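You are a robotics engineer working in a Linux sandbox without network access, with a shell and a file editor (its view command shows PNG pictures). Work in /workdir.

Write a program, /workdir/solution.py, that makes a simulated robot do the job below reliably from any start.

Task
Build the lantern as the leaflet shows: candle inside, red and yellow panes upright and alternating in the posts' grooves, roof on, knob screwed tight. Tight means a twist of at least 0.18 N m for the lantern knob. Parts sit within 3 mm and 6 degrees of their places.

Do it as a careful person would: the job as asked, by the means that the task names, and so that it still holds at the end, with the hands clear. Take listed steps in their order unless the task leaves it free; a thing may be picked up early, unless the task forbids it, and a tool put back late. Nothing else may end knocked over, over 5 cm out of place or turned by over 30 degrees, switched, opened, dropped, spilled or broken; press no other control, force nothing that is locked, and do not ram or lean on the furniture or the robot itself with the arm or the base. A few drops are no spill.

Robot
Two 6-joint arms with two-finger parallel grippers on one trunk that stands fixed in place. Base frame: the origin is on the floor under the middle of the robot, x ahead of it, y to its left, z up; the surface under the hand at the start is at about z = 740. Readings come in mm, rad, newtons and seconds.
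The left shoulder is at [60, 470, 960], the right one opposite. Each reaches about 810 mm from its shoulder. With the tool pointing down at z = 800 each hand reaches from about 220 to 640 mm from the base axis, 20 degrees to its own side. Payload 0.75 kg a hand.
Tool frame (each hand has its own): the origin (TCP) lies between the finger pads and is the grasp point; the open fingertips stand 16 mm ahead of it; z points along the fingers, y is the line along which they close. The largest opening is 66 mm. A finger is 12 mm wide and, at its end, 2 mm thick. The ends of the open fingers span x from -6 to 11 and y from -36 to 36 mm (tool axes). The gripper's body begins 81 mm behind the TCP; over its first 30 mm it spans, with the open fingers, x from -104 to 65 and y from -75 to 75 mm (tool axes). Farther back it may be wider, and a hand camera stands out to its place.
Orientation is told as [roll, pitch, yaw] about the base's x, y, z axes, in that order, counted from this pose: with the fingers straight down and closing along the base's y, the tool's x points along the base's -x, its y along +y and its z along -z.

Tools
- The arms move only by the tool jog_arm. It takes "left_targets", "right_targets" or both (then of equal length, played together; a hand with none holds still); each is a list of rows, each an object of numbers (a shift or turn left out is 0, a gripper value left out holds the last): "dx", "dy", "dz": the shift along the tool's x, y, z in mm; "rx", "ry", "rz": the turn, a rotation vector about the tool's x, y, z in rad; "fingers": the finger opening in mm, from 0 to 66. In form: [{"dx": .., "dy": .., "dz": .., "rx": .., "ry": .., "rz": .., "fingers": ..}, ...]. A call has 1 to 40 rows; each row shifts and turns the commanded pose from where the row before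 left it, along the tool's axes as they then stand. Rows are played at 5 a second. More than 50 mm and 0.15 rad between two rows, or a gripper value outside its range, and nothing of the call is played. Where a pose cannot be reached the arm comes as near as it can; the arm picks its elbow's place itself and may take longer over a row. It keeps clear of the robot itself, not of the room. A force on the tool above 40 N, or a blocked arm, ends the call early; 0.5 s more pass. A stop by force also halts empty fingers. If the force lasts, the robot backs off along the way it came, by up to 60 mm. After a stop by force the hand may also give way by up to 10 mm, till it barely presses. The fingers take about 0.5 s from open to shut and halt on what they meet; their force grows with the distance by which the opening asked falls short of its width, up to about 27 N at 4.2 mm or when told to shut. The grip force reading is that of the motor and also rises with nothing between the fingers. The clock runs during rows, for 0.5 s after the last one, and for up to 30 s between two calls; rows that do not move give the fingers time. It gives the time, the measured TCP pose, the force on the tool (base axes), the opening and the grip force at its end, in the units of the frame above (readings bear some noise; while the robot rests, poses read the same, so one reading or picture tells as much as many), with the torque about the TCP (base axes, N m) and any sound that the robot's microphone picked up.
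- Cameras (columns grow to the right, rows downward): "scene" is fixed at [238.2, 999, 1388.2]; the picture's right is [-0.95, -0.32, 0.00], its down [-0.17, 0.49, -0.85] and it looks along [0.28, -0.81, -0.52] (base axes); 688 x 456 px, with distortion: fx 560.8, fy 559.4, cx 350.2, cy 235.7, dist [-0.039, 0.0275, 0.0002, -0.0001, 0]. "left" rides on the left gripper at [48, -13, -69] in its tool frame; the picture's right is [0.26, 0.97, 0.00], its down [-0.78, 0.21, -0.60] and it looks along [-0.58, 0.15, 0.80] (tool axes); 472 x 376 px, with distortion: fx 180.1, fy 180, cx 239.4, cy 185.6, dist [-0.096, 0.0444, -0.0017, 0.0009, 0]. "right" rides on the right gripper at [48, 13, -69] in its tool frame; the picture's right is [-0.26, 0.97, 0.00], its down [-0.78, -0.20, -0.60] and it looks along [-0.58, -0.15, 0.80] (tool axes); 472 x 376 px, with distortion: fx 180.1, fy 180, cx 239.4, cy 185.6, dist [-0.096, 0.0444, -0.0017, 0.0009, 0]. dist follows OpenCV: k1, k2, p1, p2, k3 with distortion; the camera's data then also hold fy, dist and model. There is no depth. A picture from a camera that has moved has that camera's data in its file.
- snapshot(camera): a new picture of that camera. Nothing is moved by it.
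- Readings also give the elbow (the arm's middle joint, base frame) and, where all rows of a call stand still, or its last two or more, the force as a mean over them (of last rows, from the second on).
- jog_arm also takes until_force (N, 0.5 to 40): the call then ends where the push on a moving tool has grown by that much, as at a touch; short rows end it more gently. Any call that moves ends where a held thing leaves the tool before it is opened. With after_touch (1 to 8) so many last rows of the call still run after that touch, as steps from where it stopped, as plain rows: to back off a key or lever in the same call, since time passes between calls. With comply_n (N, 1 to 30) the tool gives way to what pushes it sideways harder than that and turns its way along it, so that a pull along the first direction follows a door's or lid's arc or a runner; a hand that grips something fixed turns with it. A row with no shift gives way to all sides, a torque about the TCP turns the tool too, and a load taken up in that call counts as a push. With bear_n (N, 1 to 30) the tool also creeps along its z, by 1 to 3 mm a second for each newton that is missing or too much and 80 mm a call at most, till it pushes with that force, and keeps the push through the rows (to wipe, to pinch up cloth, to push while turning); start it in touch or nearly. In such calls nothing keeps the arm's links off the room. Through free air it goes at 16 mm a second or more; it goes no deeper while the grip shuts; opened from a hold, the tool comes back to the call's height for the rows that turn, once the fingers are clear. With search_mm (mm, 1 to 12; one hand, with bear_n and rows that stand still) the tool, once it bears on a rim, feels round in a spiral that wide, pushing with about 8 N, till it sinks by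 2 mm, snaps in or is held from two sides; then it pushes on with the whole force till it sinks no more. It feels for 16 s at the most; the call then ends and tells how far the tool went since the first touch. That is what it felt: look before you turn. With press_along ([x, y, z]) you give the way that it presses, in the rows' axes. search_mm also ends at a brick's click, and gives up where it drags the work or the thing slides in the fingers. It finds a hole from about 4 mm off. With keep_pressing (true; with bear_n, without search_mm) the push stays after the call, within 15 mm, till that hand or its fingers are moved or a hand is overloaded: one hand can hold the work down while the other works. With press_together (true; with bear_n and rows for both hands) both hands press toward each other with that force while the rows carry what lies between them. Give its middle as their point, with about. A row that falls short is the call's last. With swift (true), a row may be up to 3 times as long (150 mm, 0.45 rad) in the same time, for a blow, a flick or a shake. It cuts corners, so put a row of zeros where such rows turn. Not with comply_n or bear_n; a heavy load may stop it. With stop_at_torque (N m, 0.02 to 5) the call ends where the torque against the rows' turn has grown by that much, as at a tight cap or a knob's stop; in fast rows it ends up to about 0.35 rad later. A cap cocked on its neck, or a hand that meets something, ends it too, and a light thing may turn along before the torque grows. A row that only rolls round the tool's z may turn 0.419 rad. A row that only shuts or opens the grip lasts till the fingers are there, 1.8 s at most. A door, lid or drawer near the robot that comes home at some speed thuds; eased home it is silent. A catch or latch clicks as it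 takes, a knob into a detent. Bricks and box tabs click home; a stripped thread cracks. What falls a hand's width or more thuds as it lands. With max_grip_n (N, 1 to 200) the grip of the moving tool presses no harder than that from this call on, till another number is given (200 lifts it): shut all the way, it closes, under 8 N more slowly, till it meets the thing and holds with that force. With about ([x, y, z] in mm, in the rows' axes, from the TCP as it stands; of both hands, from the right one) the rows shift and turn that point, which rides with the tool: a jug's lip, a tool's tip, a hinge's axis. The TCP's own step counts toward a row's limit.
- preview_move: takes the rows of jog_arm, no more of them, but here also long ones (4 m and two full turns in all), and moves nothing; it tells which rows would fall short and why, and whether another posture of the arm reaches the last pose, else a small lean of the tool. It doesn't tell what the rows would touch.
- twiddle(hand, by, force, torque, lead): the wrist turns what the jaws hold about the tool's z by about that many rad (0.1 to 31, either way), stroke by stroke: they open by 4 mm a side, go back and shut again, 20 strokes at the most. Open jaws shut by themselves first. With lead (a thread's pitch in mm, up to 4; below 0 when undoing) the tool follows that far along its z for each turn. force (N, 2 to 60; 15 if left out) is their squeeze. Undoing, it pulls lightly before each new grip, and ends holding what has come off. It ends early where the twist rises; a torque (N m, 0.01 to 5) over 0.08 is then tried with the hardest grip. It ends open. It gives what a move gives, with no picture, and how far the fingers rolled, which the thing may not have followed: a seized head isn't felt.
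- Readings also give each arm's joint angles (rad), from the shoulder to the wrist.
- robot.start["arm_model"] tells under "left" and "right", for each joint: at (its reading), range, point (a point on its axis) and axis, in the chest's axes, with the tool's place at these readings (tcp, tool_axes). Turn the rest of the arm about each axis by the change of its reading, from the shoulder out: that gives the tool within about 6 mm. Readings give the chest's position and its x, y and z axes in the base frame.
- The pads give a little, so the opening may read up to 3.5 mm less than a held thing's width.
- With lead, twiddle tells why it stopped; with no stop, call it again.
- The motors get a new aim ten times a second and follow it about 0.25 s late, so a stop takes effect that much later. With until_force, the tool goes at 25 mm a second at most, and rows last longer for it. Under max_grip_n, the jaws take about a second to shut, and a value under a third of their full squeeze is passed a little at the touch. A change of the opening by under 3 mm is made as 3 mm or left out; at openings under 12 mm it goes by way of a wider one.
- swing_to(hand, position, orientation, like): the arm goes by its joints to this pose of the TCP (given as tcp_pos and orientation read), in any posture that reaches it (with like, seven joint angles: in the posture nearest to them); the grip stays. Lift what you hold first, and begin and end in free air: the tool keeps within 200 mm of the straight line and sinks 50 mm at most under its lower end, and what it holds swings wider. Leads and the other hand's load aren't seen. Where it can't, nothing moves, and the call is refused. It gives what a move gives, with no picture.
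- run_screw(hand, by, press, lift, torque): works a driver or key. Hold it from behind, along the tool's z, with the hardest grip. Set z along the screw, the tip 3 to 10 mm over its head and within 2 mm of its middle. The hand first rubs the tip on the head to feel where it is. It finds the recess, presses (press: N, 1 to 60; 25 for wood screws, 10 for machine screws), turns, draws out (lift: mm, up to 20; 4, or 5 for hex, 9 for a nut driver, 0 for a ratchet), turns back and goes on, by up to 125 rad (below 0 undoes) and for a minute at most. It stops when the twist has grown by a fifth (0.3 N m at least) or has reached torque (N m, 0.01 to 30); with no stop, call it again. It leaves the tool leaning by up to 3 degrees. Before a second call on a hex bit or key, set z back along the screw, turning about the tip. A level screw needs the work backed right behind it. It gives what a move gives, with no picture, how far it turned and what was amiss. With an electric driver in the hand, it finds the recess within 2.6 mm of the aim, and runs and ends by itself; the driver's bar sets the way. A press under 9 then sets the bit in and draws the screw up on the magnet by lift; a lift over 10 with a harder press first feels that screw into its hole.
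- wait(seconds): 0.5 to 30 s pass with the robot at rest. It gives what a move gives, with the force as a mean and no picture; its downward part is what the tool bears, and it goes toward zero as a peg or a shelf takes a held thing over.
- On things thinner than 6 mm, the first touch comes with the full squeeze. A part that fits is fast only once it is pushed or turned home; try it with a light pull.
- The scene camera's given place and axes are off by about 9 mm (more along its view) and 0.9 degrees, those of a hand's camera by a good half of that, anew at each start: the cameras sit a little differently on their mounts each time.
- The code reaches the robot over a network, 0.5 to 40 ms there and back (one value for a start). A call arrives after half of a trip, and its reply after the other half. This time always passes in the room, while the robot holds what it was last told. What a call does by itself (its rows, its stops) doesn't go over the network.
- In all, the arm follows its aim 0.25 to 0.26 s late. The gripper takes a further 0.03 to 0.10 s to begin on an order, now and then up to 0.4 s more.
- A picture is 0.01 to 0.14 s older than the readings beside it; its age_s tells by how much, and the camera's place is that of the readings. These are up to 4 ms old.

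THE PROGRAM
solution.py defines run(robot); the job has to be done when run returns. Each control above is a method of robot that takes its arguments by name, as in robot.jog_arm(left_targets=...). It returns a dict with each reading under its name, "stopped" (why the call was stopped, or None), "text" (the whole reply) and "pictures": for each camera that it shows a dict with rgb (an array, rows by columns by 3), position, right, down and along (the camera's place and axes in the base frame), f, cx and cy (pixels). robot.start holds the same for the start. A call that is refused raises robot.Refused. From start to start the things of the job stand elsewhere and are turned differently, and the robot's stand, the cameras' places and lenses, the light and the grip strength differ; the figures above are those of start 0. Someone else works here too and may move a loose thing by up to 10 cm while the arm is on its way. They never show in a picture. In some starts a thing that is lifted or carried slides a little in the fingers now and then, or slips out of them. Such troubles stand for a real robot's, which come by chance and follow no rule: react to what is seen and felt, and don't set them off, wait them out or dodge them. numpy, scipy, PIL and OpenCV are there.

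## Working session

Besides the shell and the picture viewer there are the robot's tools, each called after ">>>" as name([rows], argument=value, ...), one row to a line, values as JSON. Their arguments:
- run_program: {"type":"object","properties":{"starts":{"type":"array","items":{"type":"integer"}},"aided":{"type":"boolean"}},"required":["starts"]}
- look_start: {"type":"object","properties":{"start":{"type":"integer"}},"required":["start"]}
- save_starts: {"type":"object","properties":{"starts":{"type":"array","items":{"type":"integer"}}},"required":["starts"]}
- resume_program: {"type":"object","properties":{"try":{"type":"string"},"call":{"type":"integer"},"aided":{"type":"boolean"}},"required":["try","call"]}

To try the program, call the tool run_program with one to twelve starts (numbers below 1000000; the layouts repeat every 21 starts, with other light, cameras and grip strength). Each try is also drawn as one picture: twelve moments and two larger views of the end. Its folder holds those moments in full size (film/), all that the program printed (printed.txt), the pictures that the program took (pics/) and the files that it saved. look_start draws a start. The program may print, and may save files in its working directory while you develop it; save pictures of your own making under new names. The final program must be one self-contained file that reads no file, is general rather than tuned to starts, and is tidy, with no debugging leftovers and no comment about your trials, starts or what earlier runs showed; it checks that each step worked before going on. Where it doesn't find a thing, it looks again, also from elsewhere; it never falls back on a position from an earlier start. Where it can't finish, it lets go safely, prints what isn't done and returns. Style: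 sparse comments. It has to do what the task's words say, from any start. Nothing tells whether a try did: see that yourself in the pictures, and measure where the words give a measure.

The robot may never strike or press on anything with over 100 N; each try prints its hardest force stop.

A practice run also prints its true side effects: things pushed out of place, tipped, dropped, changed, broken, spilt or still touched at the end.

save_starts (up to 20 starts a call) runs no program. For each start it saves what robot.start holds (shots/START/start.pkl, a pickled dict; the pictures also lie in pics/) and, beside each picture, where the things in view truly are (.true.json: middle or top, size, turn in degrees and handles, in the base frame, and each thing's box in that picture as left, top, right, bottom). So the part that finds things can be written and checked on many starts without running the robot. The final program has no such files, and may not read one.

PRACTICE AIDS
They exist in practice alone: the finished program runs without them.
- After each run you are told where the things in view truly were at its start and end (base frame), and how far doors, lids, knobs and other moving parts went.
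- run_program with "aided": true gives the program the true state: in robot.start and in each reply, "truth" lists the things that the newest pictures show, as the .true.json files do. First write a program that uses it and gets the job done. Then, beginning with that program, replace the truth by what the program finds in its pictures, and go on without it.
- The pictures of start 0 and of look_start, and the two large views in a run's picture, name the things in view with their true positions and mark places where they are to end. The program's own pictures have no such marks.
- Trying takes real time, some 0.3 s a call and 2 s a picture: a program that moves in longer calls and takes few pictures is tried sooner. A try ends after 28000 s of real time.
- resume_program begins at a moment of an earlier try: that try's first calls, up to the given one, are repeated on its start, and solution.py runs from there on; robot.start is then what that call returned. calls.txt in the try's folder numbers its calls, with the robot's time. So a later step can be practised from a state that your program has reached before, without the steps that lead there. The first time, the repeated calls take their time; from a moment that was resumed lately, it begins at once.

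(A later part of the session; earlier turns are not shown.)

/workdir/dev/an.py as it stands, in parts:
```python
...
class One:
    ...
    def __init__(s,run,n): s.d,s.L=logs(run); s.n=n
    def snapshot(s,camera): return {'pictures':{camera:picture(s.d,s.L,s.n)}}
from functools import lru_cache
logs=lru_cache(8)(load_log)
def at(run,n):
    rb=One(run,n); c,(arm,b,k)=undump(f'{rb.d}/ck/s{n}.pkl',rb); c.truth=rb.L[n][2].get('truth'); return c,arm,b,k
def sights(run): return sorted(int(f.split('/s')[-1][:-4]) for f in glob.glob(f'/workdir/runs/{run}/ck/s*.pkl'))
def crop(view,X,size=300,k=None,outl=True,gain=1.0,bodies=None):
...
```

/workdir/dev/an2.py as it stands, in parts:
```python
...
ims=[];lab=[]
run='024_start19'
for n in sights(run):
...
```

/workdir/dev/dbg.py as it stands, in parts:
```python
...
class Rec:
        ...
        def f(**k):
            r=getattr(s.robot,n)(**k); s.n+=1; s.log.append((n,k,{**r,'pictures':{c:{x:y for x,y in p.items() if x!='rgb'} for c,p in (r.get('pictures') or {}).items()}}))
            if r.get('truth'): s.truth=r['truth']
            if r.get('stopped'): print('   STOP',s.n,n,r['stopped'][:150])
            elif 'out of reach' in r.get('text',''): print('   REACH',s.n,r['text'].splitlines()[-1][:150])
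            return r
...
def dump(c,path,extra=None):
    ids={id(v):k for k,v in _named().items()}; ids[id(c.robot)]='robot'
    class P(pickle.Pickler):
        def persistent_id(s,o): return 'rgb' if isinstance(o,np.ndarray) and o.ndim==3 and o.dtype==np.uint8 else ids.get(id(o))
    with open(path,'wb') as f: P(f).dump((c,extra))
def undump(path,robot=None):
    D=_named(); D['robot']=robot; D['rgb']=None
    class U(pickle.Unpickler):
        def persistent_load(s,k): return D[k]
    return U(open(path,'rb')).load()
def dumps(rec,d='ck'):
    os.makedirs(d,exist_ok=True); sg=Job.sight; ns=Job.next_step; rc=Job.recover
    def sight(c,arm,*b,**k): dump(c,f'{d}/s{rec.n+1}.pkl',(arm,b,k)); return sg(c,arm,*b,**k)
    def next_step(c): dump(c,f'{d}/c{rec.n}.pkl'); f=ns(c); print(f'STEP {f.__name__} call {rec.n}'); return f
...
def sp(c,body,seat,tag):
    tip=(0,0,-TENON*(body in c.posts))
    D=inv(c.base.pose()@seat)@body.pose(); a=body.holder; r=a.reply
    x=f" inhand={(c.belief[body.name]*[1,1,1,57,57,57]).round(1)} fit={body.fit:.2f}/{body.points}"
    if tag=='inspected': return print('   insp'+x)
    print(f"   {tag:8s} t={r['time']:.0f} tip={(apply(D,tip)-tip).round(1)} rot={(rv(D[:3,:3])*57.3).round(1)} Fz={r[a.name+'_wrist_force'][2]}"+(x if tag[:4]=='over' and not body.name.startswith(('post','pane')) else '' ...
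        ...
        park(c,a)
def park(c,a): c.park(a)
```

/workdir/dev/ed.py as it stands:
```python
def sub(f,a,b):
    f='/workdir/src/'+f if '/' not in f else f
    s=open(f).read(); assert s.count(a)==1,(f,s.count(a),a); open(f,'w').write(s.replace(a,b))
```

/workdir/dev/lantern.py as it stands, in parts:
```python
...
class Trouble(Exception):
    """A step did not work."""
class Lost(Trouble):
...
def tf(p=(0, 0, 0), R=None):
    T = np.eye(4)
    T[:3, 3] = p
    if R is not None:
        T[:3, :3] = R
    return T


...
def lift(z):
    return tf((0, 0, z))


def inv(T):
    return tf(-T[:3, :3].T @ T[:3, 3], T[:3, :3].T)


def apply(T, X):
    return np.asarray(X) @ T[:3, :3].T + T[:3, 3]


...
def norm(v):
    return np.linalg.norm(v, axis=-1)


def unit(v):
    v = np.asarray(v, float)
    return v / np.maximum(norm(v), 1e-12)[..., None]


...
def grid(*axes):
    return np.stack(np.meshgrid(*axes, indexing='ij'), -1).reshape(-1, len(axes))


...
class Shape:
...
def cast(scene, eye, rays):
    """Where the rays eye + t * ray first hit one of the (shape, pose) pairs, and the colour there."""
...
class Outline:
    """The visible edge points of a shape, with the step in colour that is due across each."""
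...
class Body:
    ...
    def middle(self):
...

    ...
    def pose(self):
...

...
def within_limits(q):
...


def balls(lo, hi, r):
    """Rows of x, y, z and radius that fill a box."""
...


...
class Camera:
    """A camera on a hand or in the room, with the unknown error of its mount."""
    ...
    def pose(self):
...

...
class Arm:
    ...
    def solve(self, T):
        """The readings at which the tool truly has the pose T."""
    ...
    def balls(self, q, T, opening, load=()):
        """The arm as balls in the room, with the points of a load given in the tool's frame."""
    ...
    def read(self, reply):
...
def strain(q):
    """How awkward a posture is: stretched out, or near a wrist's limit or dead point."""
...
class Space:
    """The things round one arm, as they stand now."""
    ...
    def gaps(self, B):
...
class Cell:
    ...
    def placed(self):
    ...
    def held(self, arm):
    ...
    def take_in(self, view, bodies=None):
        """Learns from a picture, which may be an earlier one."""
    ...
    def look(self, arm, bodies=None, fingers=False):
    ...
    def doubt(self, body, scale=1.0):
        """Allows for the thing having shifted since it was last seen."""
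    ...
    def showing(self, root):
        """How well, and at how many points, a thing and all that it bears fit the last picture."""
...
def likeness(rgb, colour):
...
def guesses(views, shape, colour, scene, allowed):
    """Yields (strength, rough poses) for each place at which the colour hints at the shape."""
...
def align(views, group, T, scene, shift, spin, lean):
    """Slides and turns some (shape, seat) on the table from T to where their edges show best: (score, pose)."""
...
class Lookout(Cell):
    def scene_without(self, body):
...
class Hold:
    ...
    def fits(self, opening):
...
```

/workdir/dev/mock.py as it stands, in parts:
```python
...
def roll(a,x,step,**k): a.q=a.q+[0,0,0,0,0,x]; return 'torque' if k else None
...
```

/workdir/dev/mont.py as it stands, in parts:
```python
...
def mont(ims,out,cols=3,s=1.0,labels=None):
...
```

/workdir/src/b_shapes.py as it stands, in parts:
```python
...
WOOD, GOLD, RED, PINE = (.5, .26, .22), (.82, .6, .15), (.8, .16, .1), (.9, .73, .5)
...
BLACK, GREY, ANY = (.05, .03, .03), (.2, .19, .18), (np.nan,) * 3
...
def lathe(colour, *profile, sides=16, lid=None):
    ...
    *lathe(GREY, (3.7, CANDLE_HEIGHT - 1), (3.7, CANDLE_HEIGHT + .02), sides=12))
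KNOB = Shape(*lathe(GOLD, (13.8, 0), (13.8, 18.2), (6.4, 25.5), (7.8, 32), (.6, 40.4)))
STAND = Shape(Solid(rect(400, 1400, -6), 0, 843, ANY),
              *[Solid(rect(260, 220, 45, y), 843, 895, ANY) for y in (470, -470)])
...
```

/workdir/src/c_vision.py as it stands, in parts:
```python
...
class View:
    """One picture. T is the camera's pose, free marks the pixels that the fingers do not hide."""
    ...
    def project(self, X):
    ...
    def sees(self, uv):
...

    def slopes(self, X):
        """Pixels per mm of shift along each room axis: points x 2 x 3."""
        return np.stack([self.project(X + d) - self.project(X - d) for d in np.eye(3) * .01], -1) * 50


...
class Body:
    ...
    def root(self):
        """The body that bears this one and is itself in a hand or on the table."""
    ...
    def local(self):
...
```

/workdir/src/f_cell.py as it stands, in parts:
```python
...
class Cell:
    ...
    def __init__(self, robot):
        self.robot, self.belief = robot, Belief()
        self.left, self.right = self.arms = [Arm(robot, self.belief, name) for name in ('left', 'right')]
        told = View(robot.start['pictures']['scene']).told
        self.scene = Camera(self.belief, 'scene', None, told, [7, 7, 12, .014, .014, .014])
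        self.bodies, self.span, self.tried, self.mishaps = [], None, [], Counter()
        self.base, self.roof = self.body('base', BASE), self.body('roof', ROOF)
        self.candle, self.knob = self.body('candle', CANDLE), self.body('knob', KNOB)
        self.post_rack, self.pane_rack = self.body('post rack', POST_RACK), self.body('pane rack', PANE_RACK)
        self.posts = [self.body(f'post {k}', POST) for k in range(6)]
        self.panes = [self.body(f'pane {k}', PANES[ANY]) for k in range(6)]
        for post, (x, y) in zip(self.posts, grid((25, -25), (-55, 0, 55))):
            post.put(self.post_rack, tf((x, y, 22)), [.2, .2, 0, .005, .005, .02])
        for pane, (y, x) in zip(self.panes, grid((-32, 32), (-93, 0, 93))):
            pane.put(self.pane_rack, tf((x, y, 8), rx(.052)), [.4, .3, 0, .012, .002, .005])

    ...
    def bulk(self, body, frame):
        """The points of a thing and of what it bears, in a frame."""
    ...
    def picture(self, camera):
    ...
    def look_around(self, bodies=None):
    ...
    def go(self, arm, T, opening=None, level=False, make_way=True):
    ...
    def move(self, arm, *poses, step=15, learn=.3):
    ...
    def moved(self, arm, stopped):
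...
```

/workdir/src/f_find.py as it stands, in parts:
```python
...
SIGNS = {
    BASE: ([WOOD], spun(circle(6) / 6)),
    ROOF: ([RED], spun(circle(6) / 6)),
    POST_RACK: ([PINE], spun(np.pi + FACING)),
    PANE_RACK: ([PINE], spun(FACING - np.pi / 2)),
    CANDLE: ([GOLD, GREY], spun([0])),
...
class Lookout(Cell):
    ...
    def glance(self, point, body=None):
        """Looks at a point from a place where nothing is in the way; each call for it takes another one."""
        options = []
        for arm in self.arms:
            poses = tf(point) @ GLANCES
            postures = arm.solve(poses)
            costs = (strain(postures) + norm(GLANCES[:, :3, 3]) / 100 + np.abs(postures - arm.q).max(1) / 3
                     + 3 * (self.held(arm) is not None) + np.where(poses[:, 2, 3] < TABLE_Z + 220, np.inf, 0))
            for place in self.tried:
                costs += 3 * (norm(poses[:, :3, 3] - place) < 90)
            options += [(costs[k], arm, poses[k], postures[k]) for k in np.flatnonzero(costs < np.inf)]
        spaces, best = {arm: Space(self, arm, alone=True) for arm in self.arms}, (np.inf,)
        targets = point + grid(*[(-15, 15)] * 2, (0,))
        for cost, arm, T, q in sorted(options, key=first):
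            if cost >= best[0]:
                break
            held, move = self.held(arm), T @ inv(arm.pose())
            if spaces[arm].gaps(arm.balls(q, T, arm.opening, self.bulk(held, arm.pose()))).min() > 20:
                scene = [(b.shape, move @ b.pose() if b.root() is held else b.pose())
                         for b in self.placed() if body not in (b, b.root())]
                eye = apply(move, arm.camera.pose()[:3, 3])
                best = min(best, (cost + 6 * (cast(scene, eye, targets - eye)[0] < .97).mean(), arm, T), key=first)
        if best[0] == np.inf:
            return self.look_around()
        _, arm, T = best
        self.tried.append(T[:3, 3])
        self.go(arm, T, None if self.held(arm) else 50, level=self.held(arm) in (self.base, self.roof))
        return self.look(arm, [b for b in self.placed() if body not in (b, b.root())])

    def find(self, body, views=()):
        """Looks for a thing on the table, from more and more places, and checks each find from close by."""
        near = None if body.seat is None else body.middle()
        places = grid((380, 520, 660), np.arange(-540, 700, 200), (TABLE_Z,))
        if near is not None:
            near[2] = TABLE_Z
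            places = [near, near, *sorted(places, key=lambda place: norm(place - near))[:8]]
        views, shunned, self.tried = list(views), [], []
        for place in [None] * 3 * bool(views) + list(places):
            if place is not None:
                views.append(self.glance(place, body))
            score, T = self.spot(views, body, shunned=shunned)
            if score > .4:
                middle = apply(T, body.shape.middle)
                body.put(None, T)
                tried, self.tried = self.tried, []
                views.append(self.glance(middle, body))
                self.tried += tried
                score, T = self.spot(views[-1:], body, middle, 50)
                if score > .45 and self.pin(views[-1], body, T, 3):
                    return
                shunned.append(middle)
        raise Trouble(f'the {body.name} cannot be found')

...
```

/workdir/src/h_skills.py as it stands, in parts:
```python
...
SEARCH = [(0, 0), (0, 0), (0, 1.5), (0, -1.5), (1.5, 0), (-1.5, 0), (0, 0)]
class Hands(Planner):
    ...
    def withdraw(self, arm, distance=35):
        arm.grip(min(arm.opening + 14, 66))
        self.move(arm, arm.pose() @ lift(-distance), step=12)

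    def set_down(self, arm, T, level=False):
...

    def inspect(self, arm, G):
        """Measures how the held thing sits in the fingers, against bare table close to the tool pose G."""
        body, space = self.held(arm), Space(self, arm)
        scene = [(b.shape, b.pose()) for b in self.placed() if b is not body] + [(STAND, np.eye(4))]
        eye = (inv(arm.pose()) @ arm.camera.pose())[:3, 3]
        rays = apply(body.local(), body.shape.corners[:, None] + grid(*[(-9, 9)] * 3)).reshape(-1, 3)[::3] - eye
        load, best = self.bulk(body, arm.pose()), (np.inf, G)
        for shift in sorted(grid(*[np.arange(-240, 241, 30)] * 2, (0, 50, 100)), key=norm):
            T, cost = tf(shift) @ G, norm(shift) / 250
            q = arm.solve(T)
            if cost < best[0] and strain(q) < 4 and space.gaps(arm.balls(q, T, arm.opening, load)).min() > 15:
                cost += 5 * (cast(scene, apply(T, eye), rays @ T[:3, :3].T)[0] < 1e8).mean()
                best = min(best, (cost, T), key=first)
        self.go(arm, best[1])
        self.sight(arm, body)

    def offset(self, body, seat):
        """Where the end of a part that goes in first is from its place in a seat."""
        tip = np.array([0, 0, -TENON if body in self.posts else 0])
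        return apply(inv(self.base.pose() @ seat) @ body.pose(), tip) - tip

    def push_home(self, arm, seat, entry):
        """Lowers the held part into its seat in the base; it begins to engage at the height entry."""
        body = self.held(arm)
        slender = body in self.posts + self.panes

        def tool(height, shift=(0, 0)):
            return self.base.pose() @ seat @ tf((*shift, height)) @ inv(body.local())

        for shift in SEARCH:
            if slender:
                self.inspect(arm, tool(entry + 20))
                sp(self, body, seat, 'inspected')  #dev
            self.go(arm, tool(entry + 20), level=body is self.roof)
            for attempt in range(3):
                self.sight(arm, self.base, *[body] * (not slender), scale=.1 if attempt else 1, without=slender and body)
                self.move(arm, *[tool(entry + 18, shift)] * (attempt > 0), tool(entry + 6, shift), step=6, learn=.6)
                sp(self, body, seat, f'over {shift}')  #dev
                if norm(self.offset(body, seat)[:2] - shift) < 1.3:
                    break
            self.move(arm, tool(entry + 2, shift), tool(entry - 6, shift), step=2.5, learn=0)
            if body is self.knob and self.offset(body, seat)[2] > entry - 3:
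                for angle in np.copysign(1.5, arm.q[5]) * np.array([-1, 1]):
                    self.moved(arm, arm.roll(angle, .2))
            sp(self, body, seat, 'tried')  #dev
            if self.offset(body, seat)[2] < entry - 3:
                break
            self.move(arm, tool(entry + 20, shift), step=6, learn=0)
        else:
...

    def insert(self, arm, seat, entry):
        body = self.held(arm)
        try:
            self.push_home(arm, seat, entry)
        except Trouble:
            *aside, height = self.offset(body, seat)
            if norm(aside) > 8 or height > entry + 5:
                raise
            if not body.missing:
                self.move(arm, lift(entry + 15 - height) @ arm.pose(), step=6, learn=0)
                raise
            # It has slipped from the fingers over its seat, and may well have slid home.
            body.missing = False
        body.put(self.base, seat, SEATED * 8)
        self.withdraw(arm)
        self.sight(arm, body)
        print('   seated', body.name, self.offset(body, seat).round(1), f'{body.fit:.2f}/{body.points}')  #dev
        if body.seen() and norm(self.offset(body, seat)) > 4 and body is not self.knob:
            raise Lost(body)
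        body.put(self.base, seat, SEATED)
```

View /workdir/tmp/m.png

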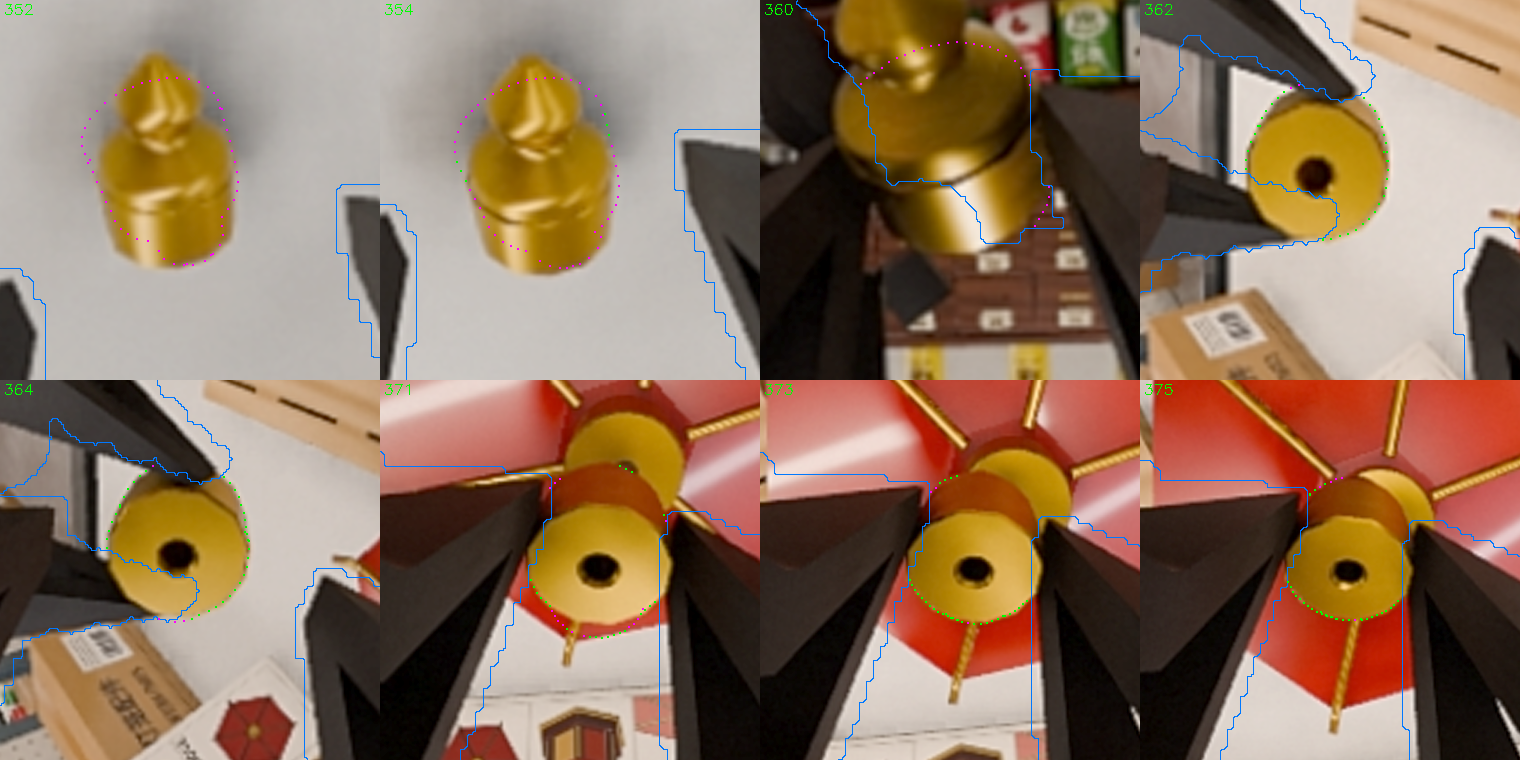

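```bash
cd /workdir/dev && cat > an3.py <<'EOF'
from an import *
run='024_start19'; d,L=logs(run)
ns=[i for i,x in enumerate(L[:45]) if x[0]=='snapshot']; print(ns,[L[n][1]['camera'][0] for n in ns])
c,_=undump(sorted(glob.glob(d+'/ck/c*.pkl'),key=lambda f:int(f.split('/c')[-1][:-4]))[0],One(run,0))
n=ns[13]; c.robot.n=n; arm=c.right; arm.read(L[n-1][2]); v=c.look(arm,[b for b in c.placed() if b is not c.knob])
scene=c.scene_without(c.knob); m=c.knob.middle(); allowed=norm(MAP-m[:2])<50; ims=[]
for st,poses in guesses([v],KNOB,GOLD,scene,allowed):
    print(round(st,2),len(poses))
    R=[(align([v],[(KNOB,np.eye(4))],T,scene,6,.12,0),T) for T in poses]
    print('  ',[(round(np.degrees(np.arctan2(T0[1,2],T0[0,2]))),round(float(s),2)) for (s,T),T0 in R])
for T in (c.knob.pose(),R[0][0][1]):
    c.knob.put(None,T); v.outlines={c.knob:Outline(v,KNOB,T)}; ims.append(crop(v,m+grid(*[(-50,50)]*3),400))
ims.append(cv2.resize(cv2.cvtColor((likeness(v.img,GOLD)*255).astype('uint8'),cv2.COLOR_GRAY2BGR),None,fx=1,fy=1)); ims.append(v.rgb[...,::-1].copy())
mont(ims,'/workdir/tmp/m.png',4)
EOF
python3 an3.py
```

```text
[5, 7, 9, 11, 13, 15, 18, 20, 22, 24, 26, 28, 30, 31, 32, 35, 37, 43] ['l', 'l', 'l', 'l', 'l', 'l', 'r', 'r', 'r', 'r', 'r', 'r', 's', 's', 's', 'r', 'r', 'r']Traceback (most recent call last):
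  File "/workdir/dev/an3.py", line 5, in <module>
    n=ns[13]; c.robot.n=n; arm=c.right; arm.read(L[n-1][2]); v=c.look(arm,[b for b in c.placed() if b is not c.knob])
                                        ~~~~~~~~^^^^^^^^^^^
  File "/workdir/dev/lantern.py", line 709, in read
    q = np.array(reply[self.name + '_joint angles'], float)[[0, 1, 3, 4, 5, 6]] * self.signs
                 ~~~~~^^^^^^^^^^^^^^^^^^^^^^^^^^^^^
KeyError: 'right_joint angles'
```

View /workdir/tmp/m.png

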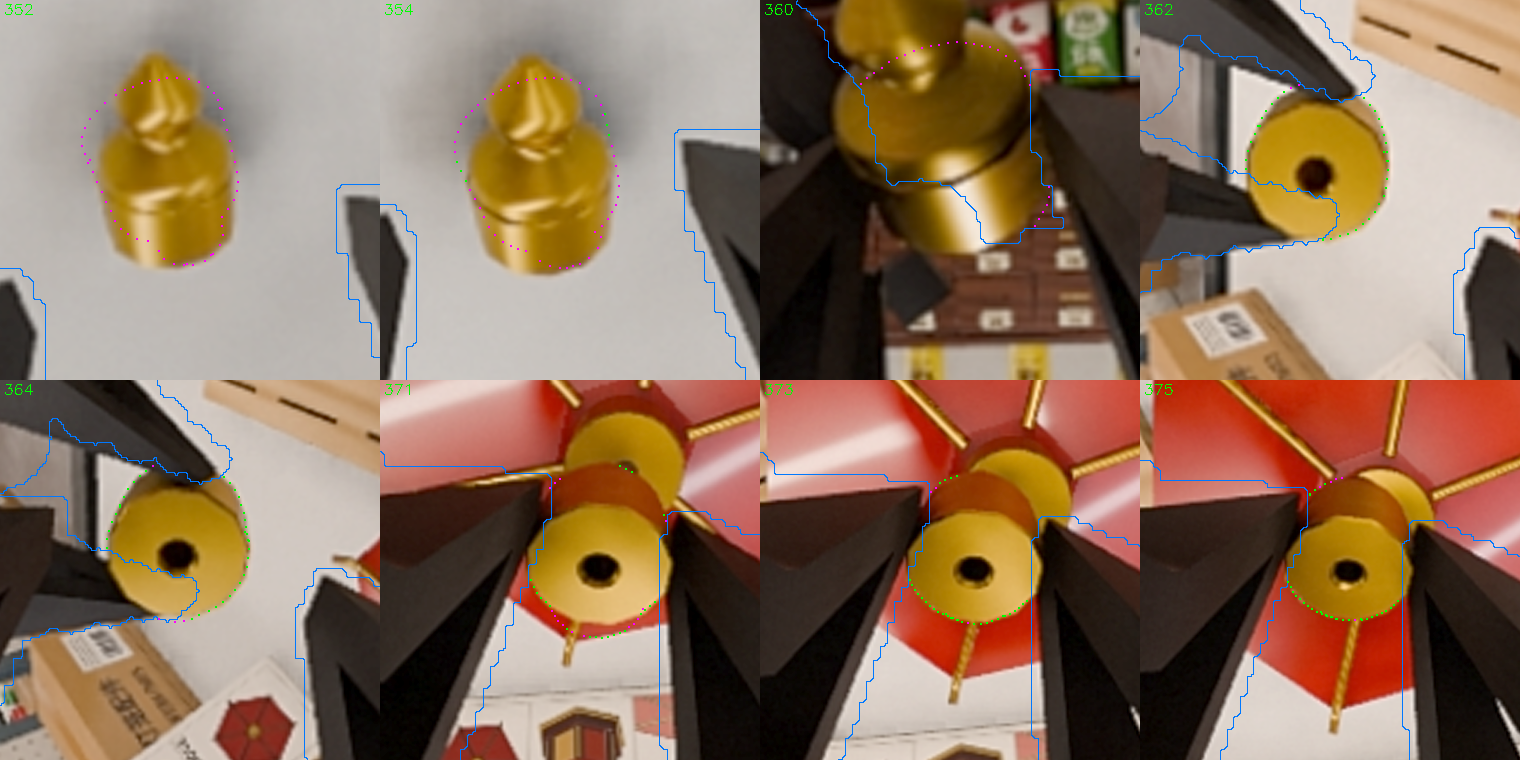

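```bash
cd /workdir/runs; sed -n '/seated post 3/,/seated post/p' 024_start17/out.txt | cut -c1-100 | head -24; cd ../dev; cat > an4.py <<'EOF'
from an import *
ims=[];lab=[]
run='024_start17'
for n in [n for n in sights(run) if 127<n<165]:
    c,arm,b,k=at(run,n)
    if b[0] is c.base:
        p=c.held(arm); v=c.look(arm,[]); c.doubt(c.base,k['scale']); c.take_in(v,[b for b in c.placed() if b is not p])
        v.outlines[p]=Outline(v,POST,p.pose())
        ims.append(crop(v,apply(p.pose(),grid((-25,25),(-25,25),(-35,10))),380,gain=2)); lab.append(n)
mont(ims[:4],'/workdir/tmp/m.png',4,labels=lab)
EOF
python3 an4.py
```

```text
   seated post 3 [-0.3 -0.4 -2.7] 0.93/46
fetch post 5 0.3 l0 [428. 145. 769.]
   shut n=123 t=260 err=[ 0.3 -0.5 -0.3] w=16.9
   insp inhand=[-0.4  0.2  0.2  0.1  0.2 -0.5] fit=0.85/56
   over (0, 0) t=277 tip=[-0.  -1.2 20.2] rot=[-0.2 -0.1  0.2] Fz=3.8
   tried    t=279 tip=[ 0.2  0.4 12.7] rot=[ 0.2 -0.1  0.1] Fz=7.9
   insp inhand=[-0.7 -0.6  0.4 -0.4  0.3 -1.1] fit=0.87/56
   over (0, 0) t=291 tip=[-0.5 -1.8 18.6] rot=[-0.5  0.2  0.2] Fz=3.5
   over (0, 0) t=294 tip=[-1.3 -2.6 18.2] rot=[-0.4  0.1  0.1] Fz=1.4
   over (0, 0) t=297 tip=[ 1.5 -0.4 20.7] rot=[-0.1 -0.2 -0. ] Fz=3.4
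   tried    t=299 tip=[-0.   1.2 11.2] rot=[0.2 0.1 0.2] Fz=7.1
   insp inhand=[-0.9 -0.8  0.3 -0.6  0.4 -1.4] fit=0.87/56
   over (0, 1.5) t=311 tip=[-1.4  1.1 19.8] rot=[-0.3  0.2  0.1] Fz=2.0
   over (0, 1.5) t=314 tip=[-0.9  2.  19.5] rot=[ 0.  -0.   0.1] Fz=2.3
   tried    t=316 tip=[ 0.6  3.4 12.9] rot=[ 0.3 -0.3  0.1] Fz=10.5
   insp inhand=[-1.4 -1.5  0.2 -1.2  0.7 -1.9] fit=0.86/57
   over (0, -1.5) t=326 tip=[-3.2 -1.8 18.6] rot=[-0.3  0.3  0.1] Fz=3.0
   over (0, -1.5) t=329 tip=[-1.  -1.9 19.8] rot=[-0.2  0.1  0.1] Fz=1.8
   tried    t=331 tip=[-0.3  0.1  7.8] rot=[ 0.  -0.   0.1] Fz=3.4
   home     t=333 tip=[-0.3  0.5 -2.3] rot=[ 0.1 -0.3 -0. ] Fz=5.8
   seated post 5 [-1.6 -0.1 -0. ] 0.85/31
```

View /workdir/tmp/m.png

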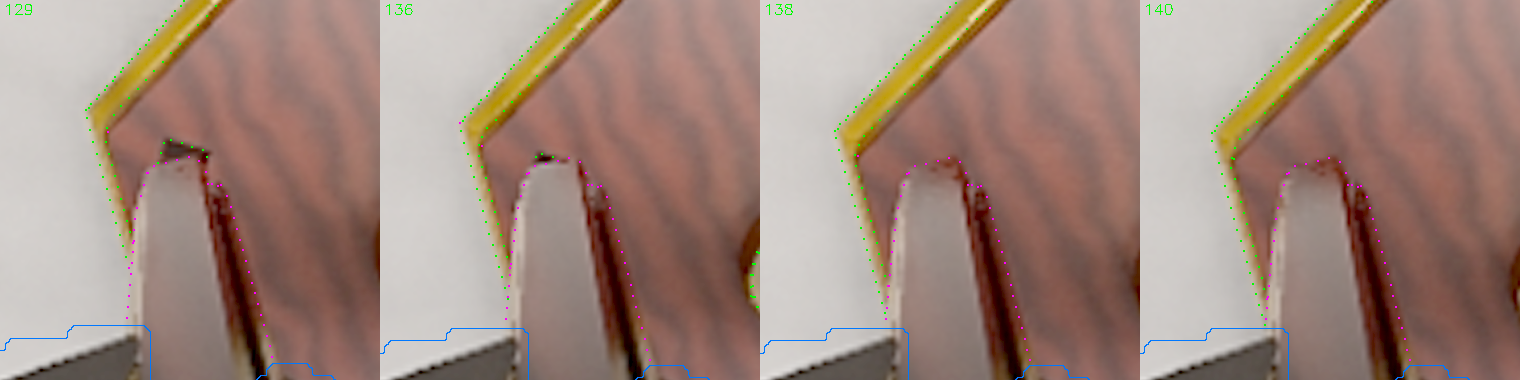

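```bash
cd /workdir/dev; python3 - <<'EOF'
from an import *
d,L=logs('024_start19')
for n in (377,378,379,380,381,410,411,412,413,414,415,416,417,418,419):
    nm,k,r=L[n]
    if nm!='snapshot': print(n,nm,np.round(r['left_joint angles'],2),r['left_grip_width'],[l[:170] for l in r['text'].splitlines() if 'reach' in l or 'heard' in l])
EOF
```

```text
377 jog_arm [0.63 0.76 0.   0.72 0.06 1.85 0.08] 27.4 []
378 jog_arm [ 0.63  0.76  0.    0.73  0.06  1.87 -1.4 ] 27.4 []
379 jog_arm [0.64 0.76 0.   0.72 0.06 1.84 0.07] 27.4 []
380 jog_arm [0.61 0.83 0.   0.58 0.05 1.97 0.08] 27.4 []
381 jog_arm [0.62 0.83 0.   0.6  0.05 1.96 0.08] 27.4 []
410 jog_arm [0.62 0.86 0.   0.58 0.05 1.97 0.04] 27.4 []
412 jog_arm [0.62 0.85 0.   0.59 0.06 1.96 0.05] 27.4 []
413 jog_arm [0.62 0.84 0.   0.62 0.06 1.91 0.04] 27.4 []
414 jog_arm [ 0.63  0.84  0.    0.64  0.06  1.91 -1.45] 24.1 []
415 jog_arm [0.63 0.85 0.   0.64 0.06 1.9  0.03] 24.1 []
416 jog_arm [0.63 0.84 0.   0.66 0.06 1.88 0.04] 24.1 []
417 jog_arm [0.63 0.84 0.   0.66 0.06 1.88 0.04] 38.1 ['left hand out of reach, approached as far as the arm can: row 1 (row 1: the arm is stretched; short by 0.0 mm and 0.052 rad)', 'heard: thud']
418 wait [0.63 0.84 0.   0.66 0.06 1.88 0.04] 38.1 []
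419 swing_to [0.63 0.84 0.   0.66 0.06 1.88 0.04] 38.1 []
```

```bash
cd /workdir/dev && cat > an5.py <<'EOF'
from an import *
from collections import defaultdict
def one(run):
    D=defaultdict(list)
    for n in sights(run):
        c,arm,b,k=at(run,n); w=k.get('without')
        v=c.look(arm,[]); [c.doubt(q,k.get('scale',1)) for q in b]; c.take_in(v,[q for q in c.placed() if q is not w])
        for p in b:
            key=p.name.split()[0]+':'+('own' if p.holder is arm else 'other' if p.holder in c.arms else 'seated' if p.holder is c.base else 'table')+(':with '+c.held(arm).name.split()[0] if c.held(arm) and p is c.base else '')
            D[key].append((round(c.showing(p)[0],2),c.showing(p)[1],n))
    return D
if __name__=='__main__':
    from multiprocessing import Pool
    with Pool(2) as p: R=p.map(one,sys.argv[1:],1)
    for key in sorted({k for D in R for k in D}):
        L=sorted((f,pt,n,run[-2:]) for D,run in zip(R,sys.argv[1:]) for f,pt,n in D.get(key,[]))
        print(key,len(L),'median',L[len(L)//2][0],'low',' '.join(f'{f}/{pt}({r}:{n})' for f,pt,n,r in L[:3]))
EOF
python3 an5.py 024_start17 024_start19
```

```text
base:own:with base 1 median 0.99 low 0.99/113(17:44)
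base:table 3 median 0.77 low 0.65/193(17:34) 0.77/169(17:36) 0.9/157(17:48)
base:table:with candle 7 median 0.95 low 0.58/19(19:54) 0.9/40(17:70) 0.92/25(17:85)
base:table:with knob 11 median 0.95 low 0.81/117(19:371) 0.91/159(19:409) 0.93/156(19:393)
base:table:with pane 6 median 0.89 low 0.84/235(19:260) 0.86/379(19:289) 0.87/519(19:317)
base:table:with post 29 median 0.92 low 0.83/416(19:76) 0.86/386(19:74) 0.86/417(19:94)
base:table:with roof 3 median 0.0 low 0.0/0(19:340) 0.0/0(19:342) 0.0/0(19:344)
candle:other 4 median 0.87 low 0.79/121(19:48) 0.86/112(17:60) 0.87/129(17:62)
candle:own 9 median 0.78 low 0.67/95(17:90) 0.68/83(17:68) 0.73/95(17:85)
candle:seated 2 median 0.7 low 0.68/103(17:96) 0.7/113(19:60)
candle:table 4 median 0.91 low 0.86/82(19:37) 0.87/94(17:50) 0.91/92(19:35)
knob:other 2 median 0.97 low 0.89/63(19:364) 0.97/61(19:362)
knob:own 12 median 0.52 low 0.18/68(19:400) 0.4/35(19:360) 0.44/72(19:402)
knob:table 2 median 0.41 low 0.4/73(19:352) 0.41/83(19:354)
pane:other 4 median 0.86 low 0.74/95(19:309) 0.78/78(19:307) 0.86/103(19:281)
pane:own 8 median 0.91 low 0.19/102(19:305) 0.77/68(19:203) 0.86/79(19:239)
pane:seated 6 median 0.98 low 0.54/32(19:247) 0.92/43(19:323) 0.96/69(19:295)
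pane:table 12 median 0.71 low 0.54/89(19:196) 0.54/101(19:298) 0.6/111(19:198)
post:own 17 median 0.86 low 0.67/64(19:152) 0.69/54(19:132) 0.79/53(19:92)
post:seated 12 median 0.86 low 0.09/27(17:246) 0.74/20(17:204) 0.8/33(19:177)
post:table 24 median 0.86 low 0.62/60(17:226) 0.68/60(17:118) 0.68/72(17:228)
roof:own 3 median 0.7 low 0.69/134(19:344) 0.7/132(19:342) 0.72/134(19:340)
roof:seated 1 median 0.85 low 0.85/163(19:350)
roof:table 2 median 0.97 low 0.84/173(19:329) 0.97/158(19:327)
```

```bash
cd /workdir/dev && python3 - <<'EOF'
from ed import sub
sub('f_find.py',".min() > 20:",".min() > 16:")
sub('b_shapes.py',"KNOB = Shape(*lathe(GOLD, (13.8, 0), (13.8, 18.2), (6.4, 25.5), (7.8, 32), (.6, 40.4)))","KNOB = Shape(*lathe(GOLD, (13.8, 0), (13.8, 18.2), (6.4, 25.5), (7.8, 32), (.6, 40.4)),\n             *lathe(BLACK, (3.6, -.02), (3.6, 1), sides=12))")
s=open('/workdir/src/f_cell.py').read()
a=s.index('    def sight('); b=s.index('    def park(')
s=s[:a]+'''    def sight(self, arm, *bodies, scale=1.0, without=None, aside=False):
        """Measures things in a new picture, and aside in one of the scene camera too.

        It allows for a small shift or, if that fits clearly better, for a larger one."""
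        views, belief, tries = [self.look_around([])] * aside + [self.look(arm, [])], self.belief, []
        x, P = belief.x, belief.P
        for wider in (scale, 5):
            belief.x, belief.P, fits = x.copy(), P.copy(), []
            for body in bodies:
                self.doubt(body, wider)
            for view in views:
                self.take_in(view, [b for b in self.placed() if b is not without])
                fits += [fit for fit, points in (self.showing(b.root()) for b in bodies) if points >= 10]
            worth = np.mean(fits or [1]) - .12 * len(tries)
            tries.append((worth, belief.x, belief.P, {b: (b.fit, b.points) for b in self.bodies}))
            print('    sight', [b.name for b in bodies], wider, np.round(fits, 2)) if len(tries) > 1 or worth < .75 or aside else None  #dev
            if worth > .75:
                break
        _, belief.x, belief.P, fits = max(tries, key=first)
        for body in self.bodies:
            body.fit, body.points = fits[body]
        for body in [*(b.root() for b in bodies), *bodies]:
            fit, points = self.showing(body)
            least = .55 if body.holder is None and body in (self.candle, self.knob) else .3
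            if fit < least and points >= 25 and body.root().holder is None:
                raise Lost(body)

'''+s[b:]
open('/workdir/src/f_cell.py','w').write(s)
sub('f_cell.py',"views, belief, tries = [self.look_around([])] * aside + [self.look(arm, [])], self.belief, []\n        x, P = belief.x, belief.P\n","views = [self.look_around([]), self.look(arm, [])] if aside else [self.look(arm, [])]\n        belief, x, P, tries = self.belief, self.belief.x, self.belief.P, []\n")
sub('f_cell.py','''        told = View(robot.start['pictures']['scene']).told
        self.scene = Camera(self.belief, 'scene', None, told, [7, 7, 12, .014, .014, .014])
''','''        self.overview = View(robot.start['pictures']['scene'])
        self.scene = Camera(self.belief, 'scene', None, self.overview.told, [7, 7, 12, .014, .014, .014])
''')
sub('c_vision.py','''    def slopes(self, X):
''','''    def sees_past(self, B, X):
        """Which points are in the picture and not in line with one of some balls."""
        to_balls = B[:, :3] - self.T[:3, 3]
        misses = norm(to_balls)[:, None] ** 2 - (to_balls @ unit(X - self.T[:3, 3]).T) ** 2
        return self.sees(self.project(X)) & (misses > (1.15 * B[:, 3:] + 6) ** 2).all(0)

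    def slopes(self, X):
''')
s=open('/workdir/src/h_skills.py').read()
a=s.index('    def inspect('); b=s.index('    def offset(')
s=s[:a]+'''    def inspect(self, arm, G):
        """Measures how the held thing sits in the fingers, close to the tool pose G where two cameras see it well."""
        body, space, best = self.held(arm), Space(self, arm), (np.inf, G)
        scene = [(b.shape, b.pose()) for b in self.placed() if b is not body] + [(STAND, np.eye(4))]
        eye, load = (inv(arm.pose()) @ arm.camera.pose())[:3, 3], self.bulk(body, arm.pose())
        around = apply(body.local(), body.shape.corners[:, None] + grid(*[(-9, 9)] * 3)).reshape(-1, 3)
        around = around[::len(around) // 50 | 1]
        for shift in sorted(grid(*[np.arange(-240, 241, 40)] * 2, (0, 50, 100)), key=norm):
            T, cost = tf(shift) @ G, norm(shift) / 250
            q = arm.solve(T)
            if cost >= best[0] or not strain(q) < 4:
                continue
            B, X = arm.balls(q, T, arm.opening, load), apply(T, around)
            cost += 3 * (1 - self.overview.sees_past(np.vstack([B[B[:, 3] > 0], space.other]), X).mean())
            if cost < best[0] and space.gaps(B).min() > 15:
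                for weight, place in ((6, apply(T, eye)), (2, self.overview.T[:3, 3])):
                    cost += weight * (cast(scene, place, X - place)[0] < 1e8).mean()
                best = min(best, (cost, T), key=first)
        self.go(arm, best[1])
        self.sight(arm, body, aside=True)

'''+s[b:]
a=s.index("            self.move(arm, tool(entry + 2, shift)"); b=s.index("    def insert(")
s=s[:a]+'''            if all(sinks(height, shift) for height in (entry - 6, entry - 12) if height > 0):
                break
            self.move(arm, tool(entry + 20, shift), step=6, learn=0)
        else:
            raise Trouble(f'the {body.name} does not go in')
        for depth in (4, 9):
            self.move(arm, tool(-depth), step=9, learn=0)
            sp(self, body, seat, 'home')  #dev
            *aside, height = self.offset(body, seat)
            if norm(aside) > 4:
                break
            if height < 2.5:
                return
        raise Trouble(f'the {body.name} sticks')

'''+s[b:]
open('/workdir/src/h_skills.py','w').write(s)
sub('h_skills.py','''        for shift in SEARCH:
''','''        def sinks(height, shift):
            self.move(arm, tool(height, shift), step=2.5, learn=0)
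            if body is self.knob and self.offset(body, seat)[2] > height + 3:
                for angle in np.copysign(1.5, arm.q[5]) * np.array([-1, 1]):
                    self.moved(arm, arm.roll(angle, .2))
            sp(self, body, seat, 'tried')  #dev
            *aside, lag = self.offset(body, seat) - [*shift, height]
            return lag < 3.2 and norm(aside) < 4

        for shift in SEARCH:
''')
sub('h_skills.py','''                self.sight(arm, self.base, *[body] * (not slender), scale=.1 if attempt else 1, without=slender and body)
''','''                self.sight(arm, self.base, *[body] * (not slender), scale=.1 if attempt else 1,
                           without=slender and body, aside=body is self.roof)
''')
sub('h_skills.py','''        self.move(arm, arm.pose() @ lift(-distance), step=12)
''','''        for T in (arm.pose() @ lift(-distance), lift(distance) @ arm.pose(), arm.pose() @ lift(-20)):
            if within_limits(arm.solve(T)):
                return self.move(arm, T, step=12)
''')
sub('f_find.py','''        near = None if body.seat is None else body.middle()
''','''        if body.shape not in SIGNS:  #dev
            raise Trouble('no search yet')  #dev
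        near = None if body.seat is None else body.middle()
''')
sub('/workdir/dev/dbg.py',"return 'rgb' if isinstance(o,np.ndarray) and o.ndim==3 and o.dtype==np.uint8 else","return 'rgb' if isinstance(o,np.ndarray) and o.ndim==3 and o.shape[0]>300 else")
sub('/workdir/dev/an.py',"def snapshot(s,camera): return {'pictures':{camera:picture(s.d,s.L,s.n)}}","def snapshot(s,camera):\n        n=s.n+(s.L[s.n][1]['camera']!=camera); return {'pictures':{camera:picture(s.d,s.L,n)}}")
EOF
python3 build.py; time python3 mock.py 19 | cut -c1-200; python3 - <<'EOF'
from an import *
c,arm,b,k=at('024_start17',235); c.overview=View(logs('024_start17')[1][0][2]['pictures']['scene'])
c.robot.snapshot=lambda camera:{'pictures':{camera:picture(*logs('024_start17'),235 if camera=='left' else 250)}}
c.sight(arm,*b,aside=True); dump(c,'/workdir/tmp/x.pkl'); print(os.path.getsize('/workdir/tmp/x.pkl'))
EOF
```

```text
19 ok cpu30 move611s | candle:7.6/r66 pane:7.0/r-60>l22 knob:7.5/r-110>l0
    sight ['post 4'] 1.0 [0.06 0.81]
    sight ['post 4'] 5 [0.06 0.86]
610513
real	0m30.732s
user	0m30.386s
sys	0m0.079s
```

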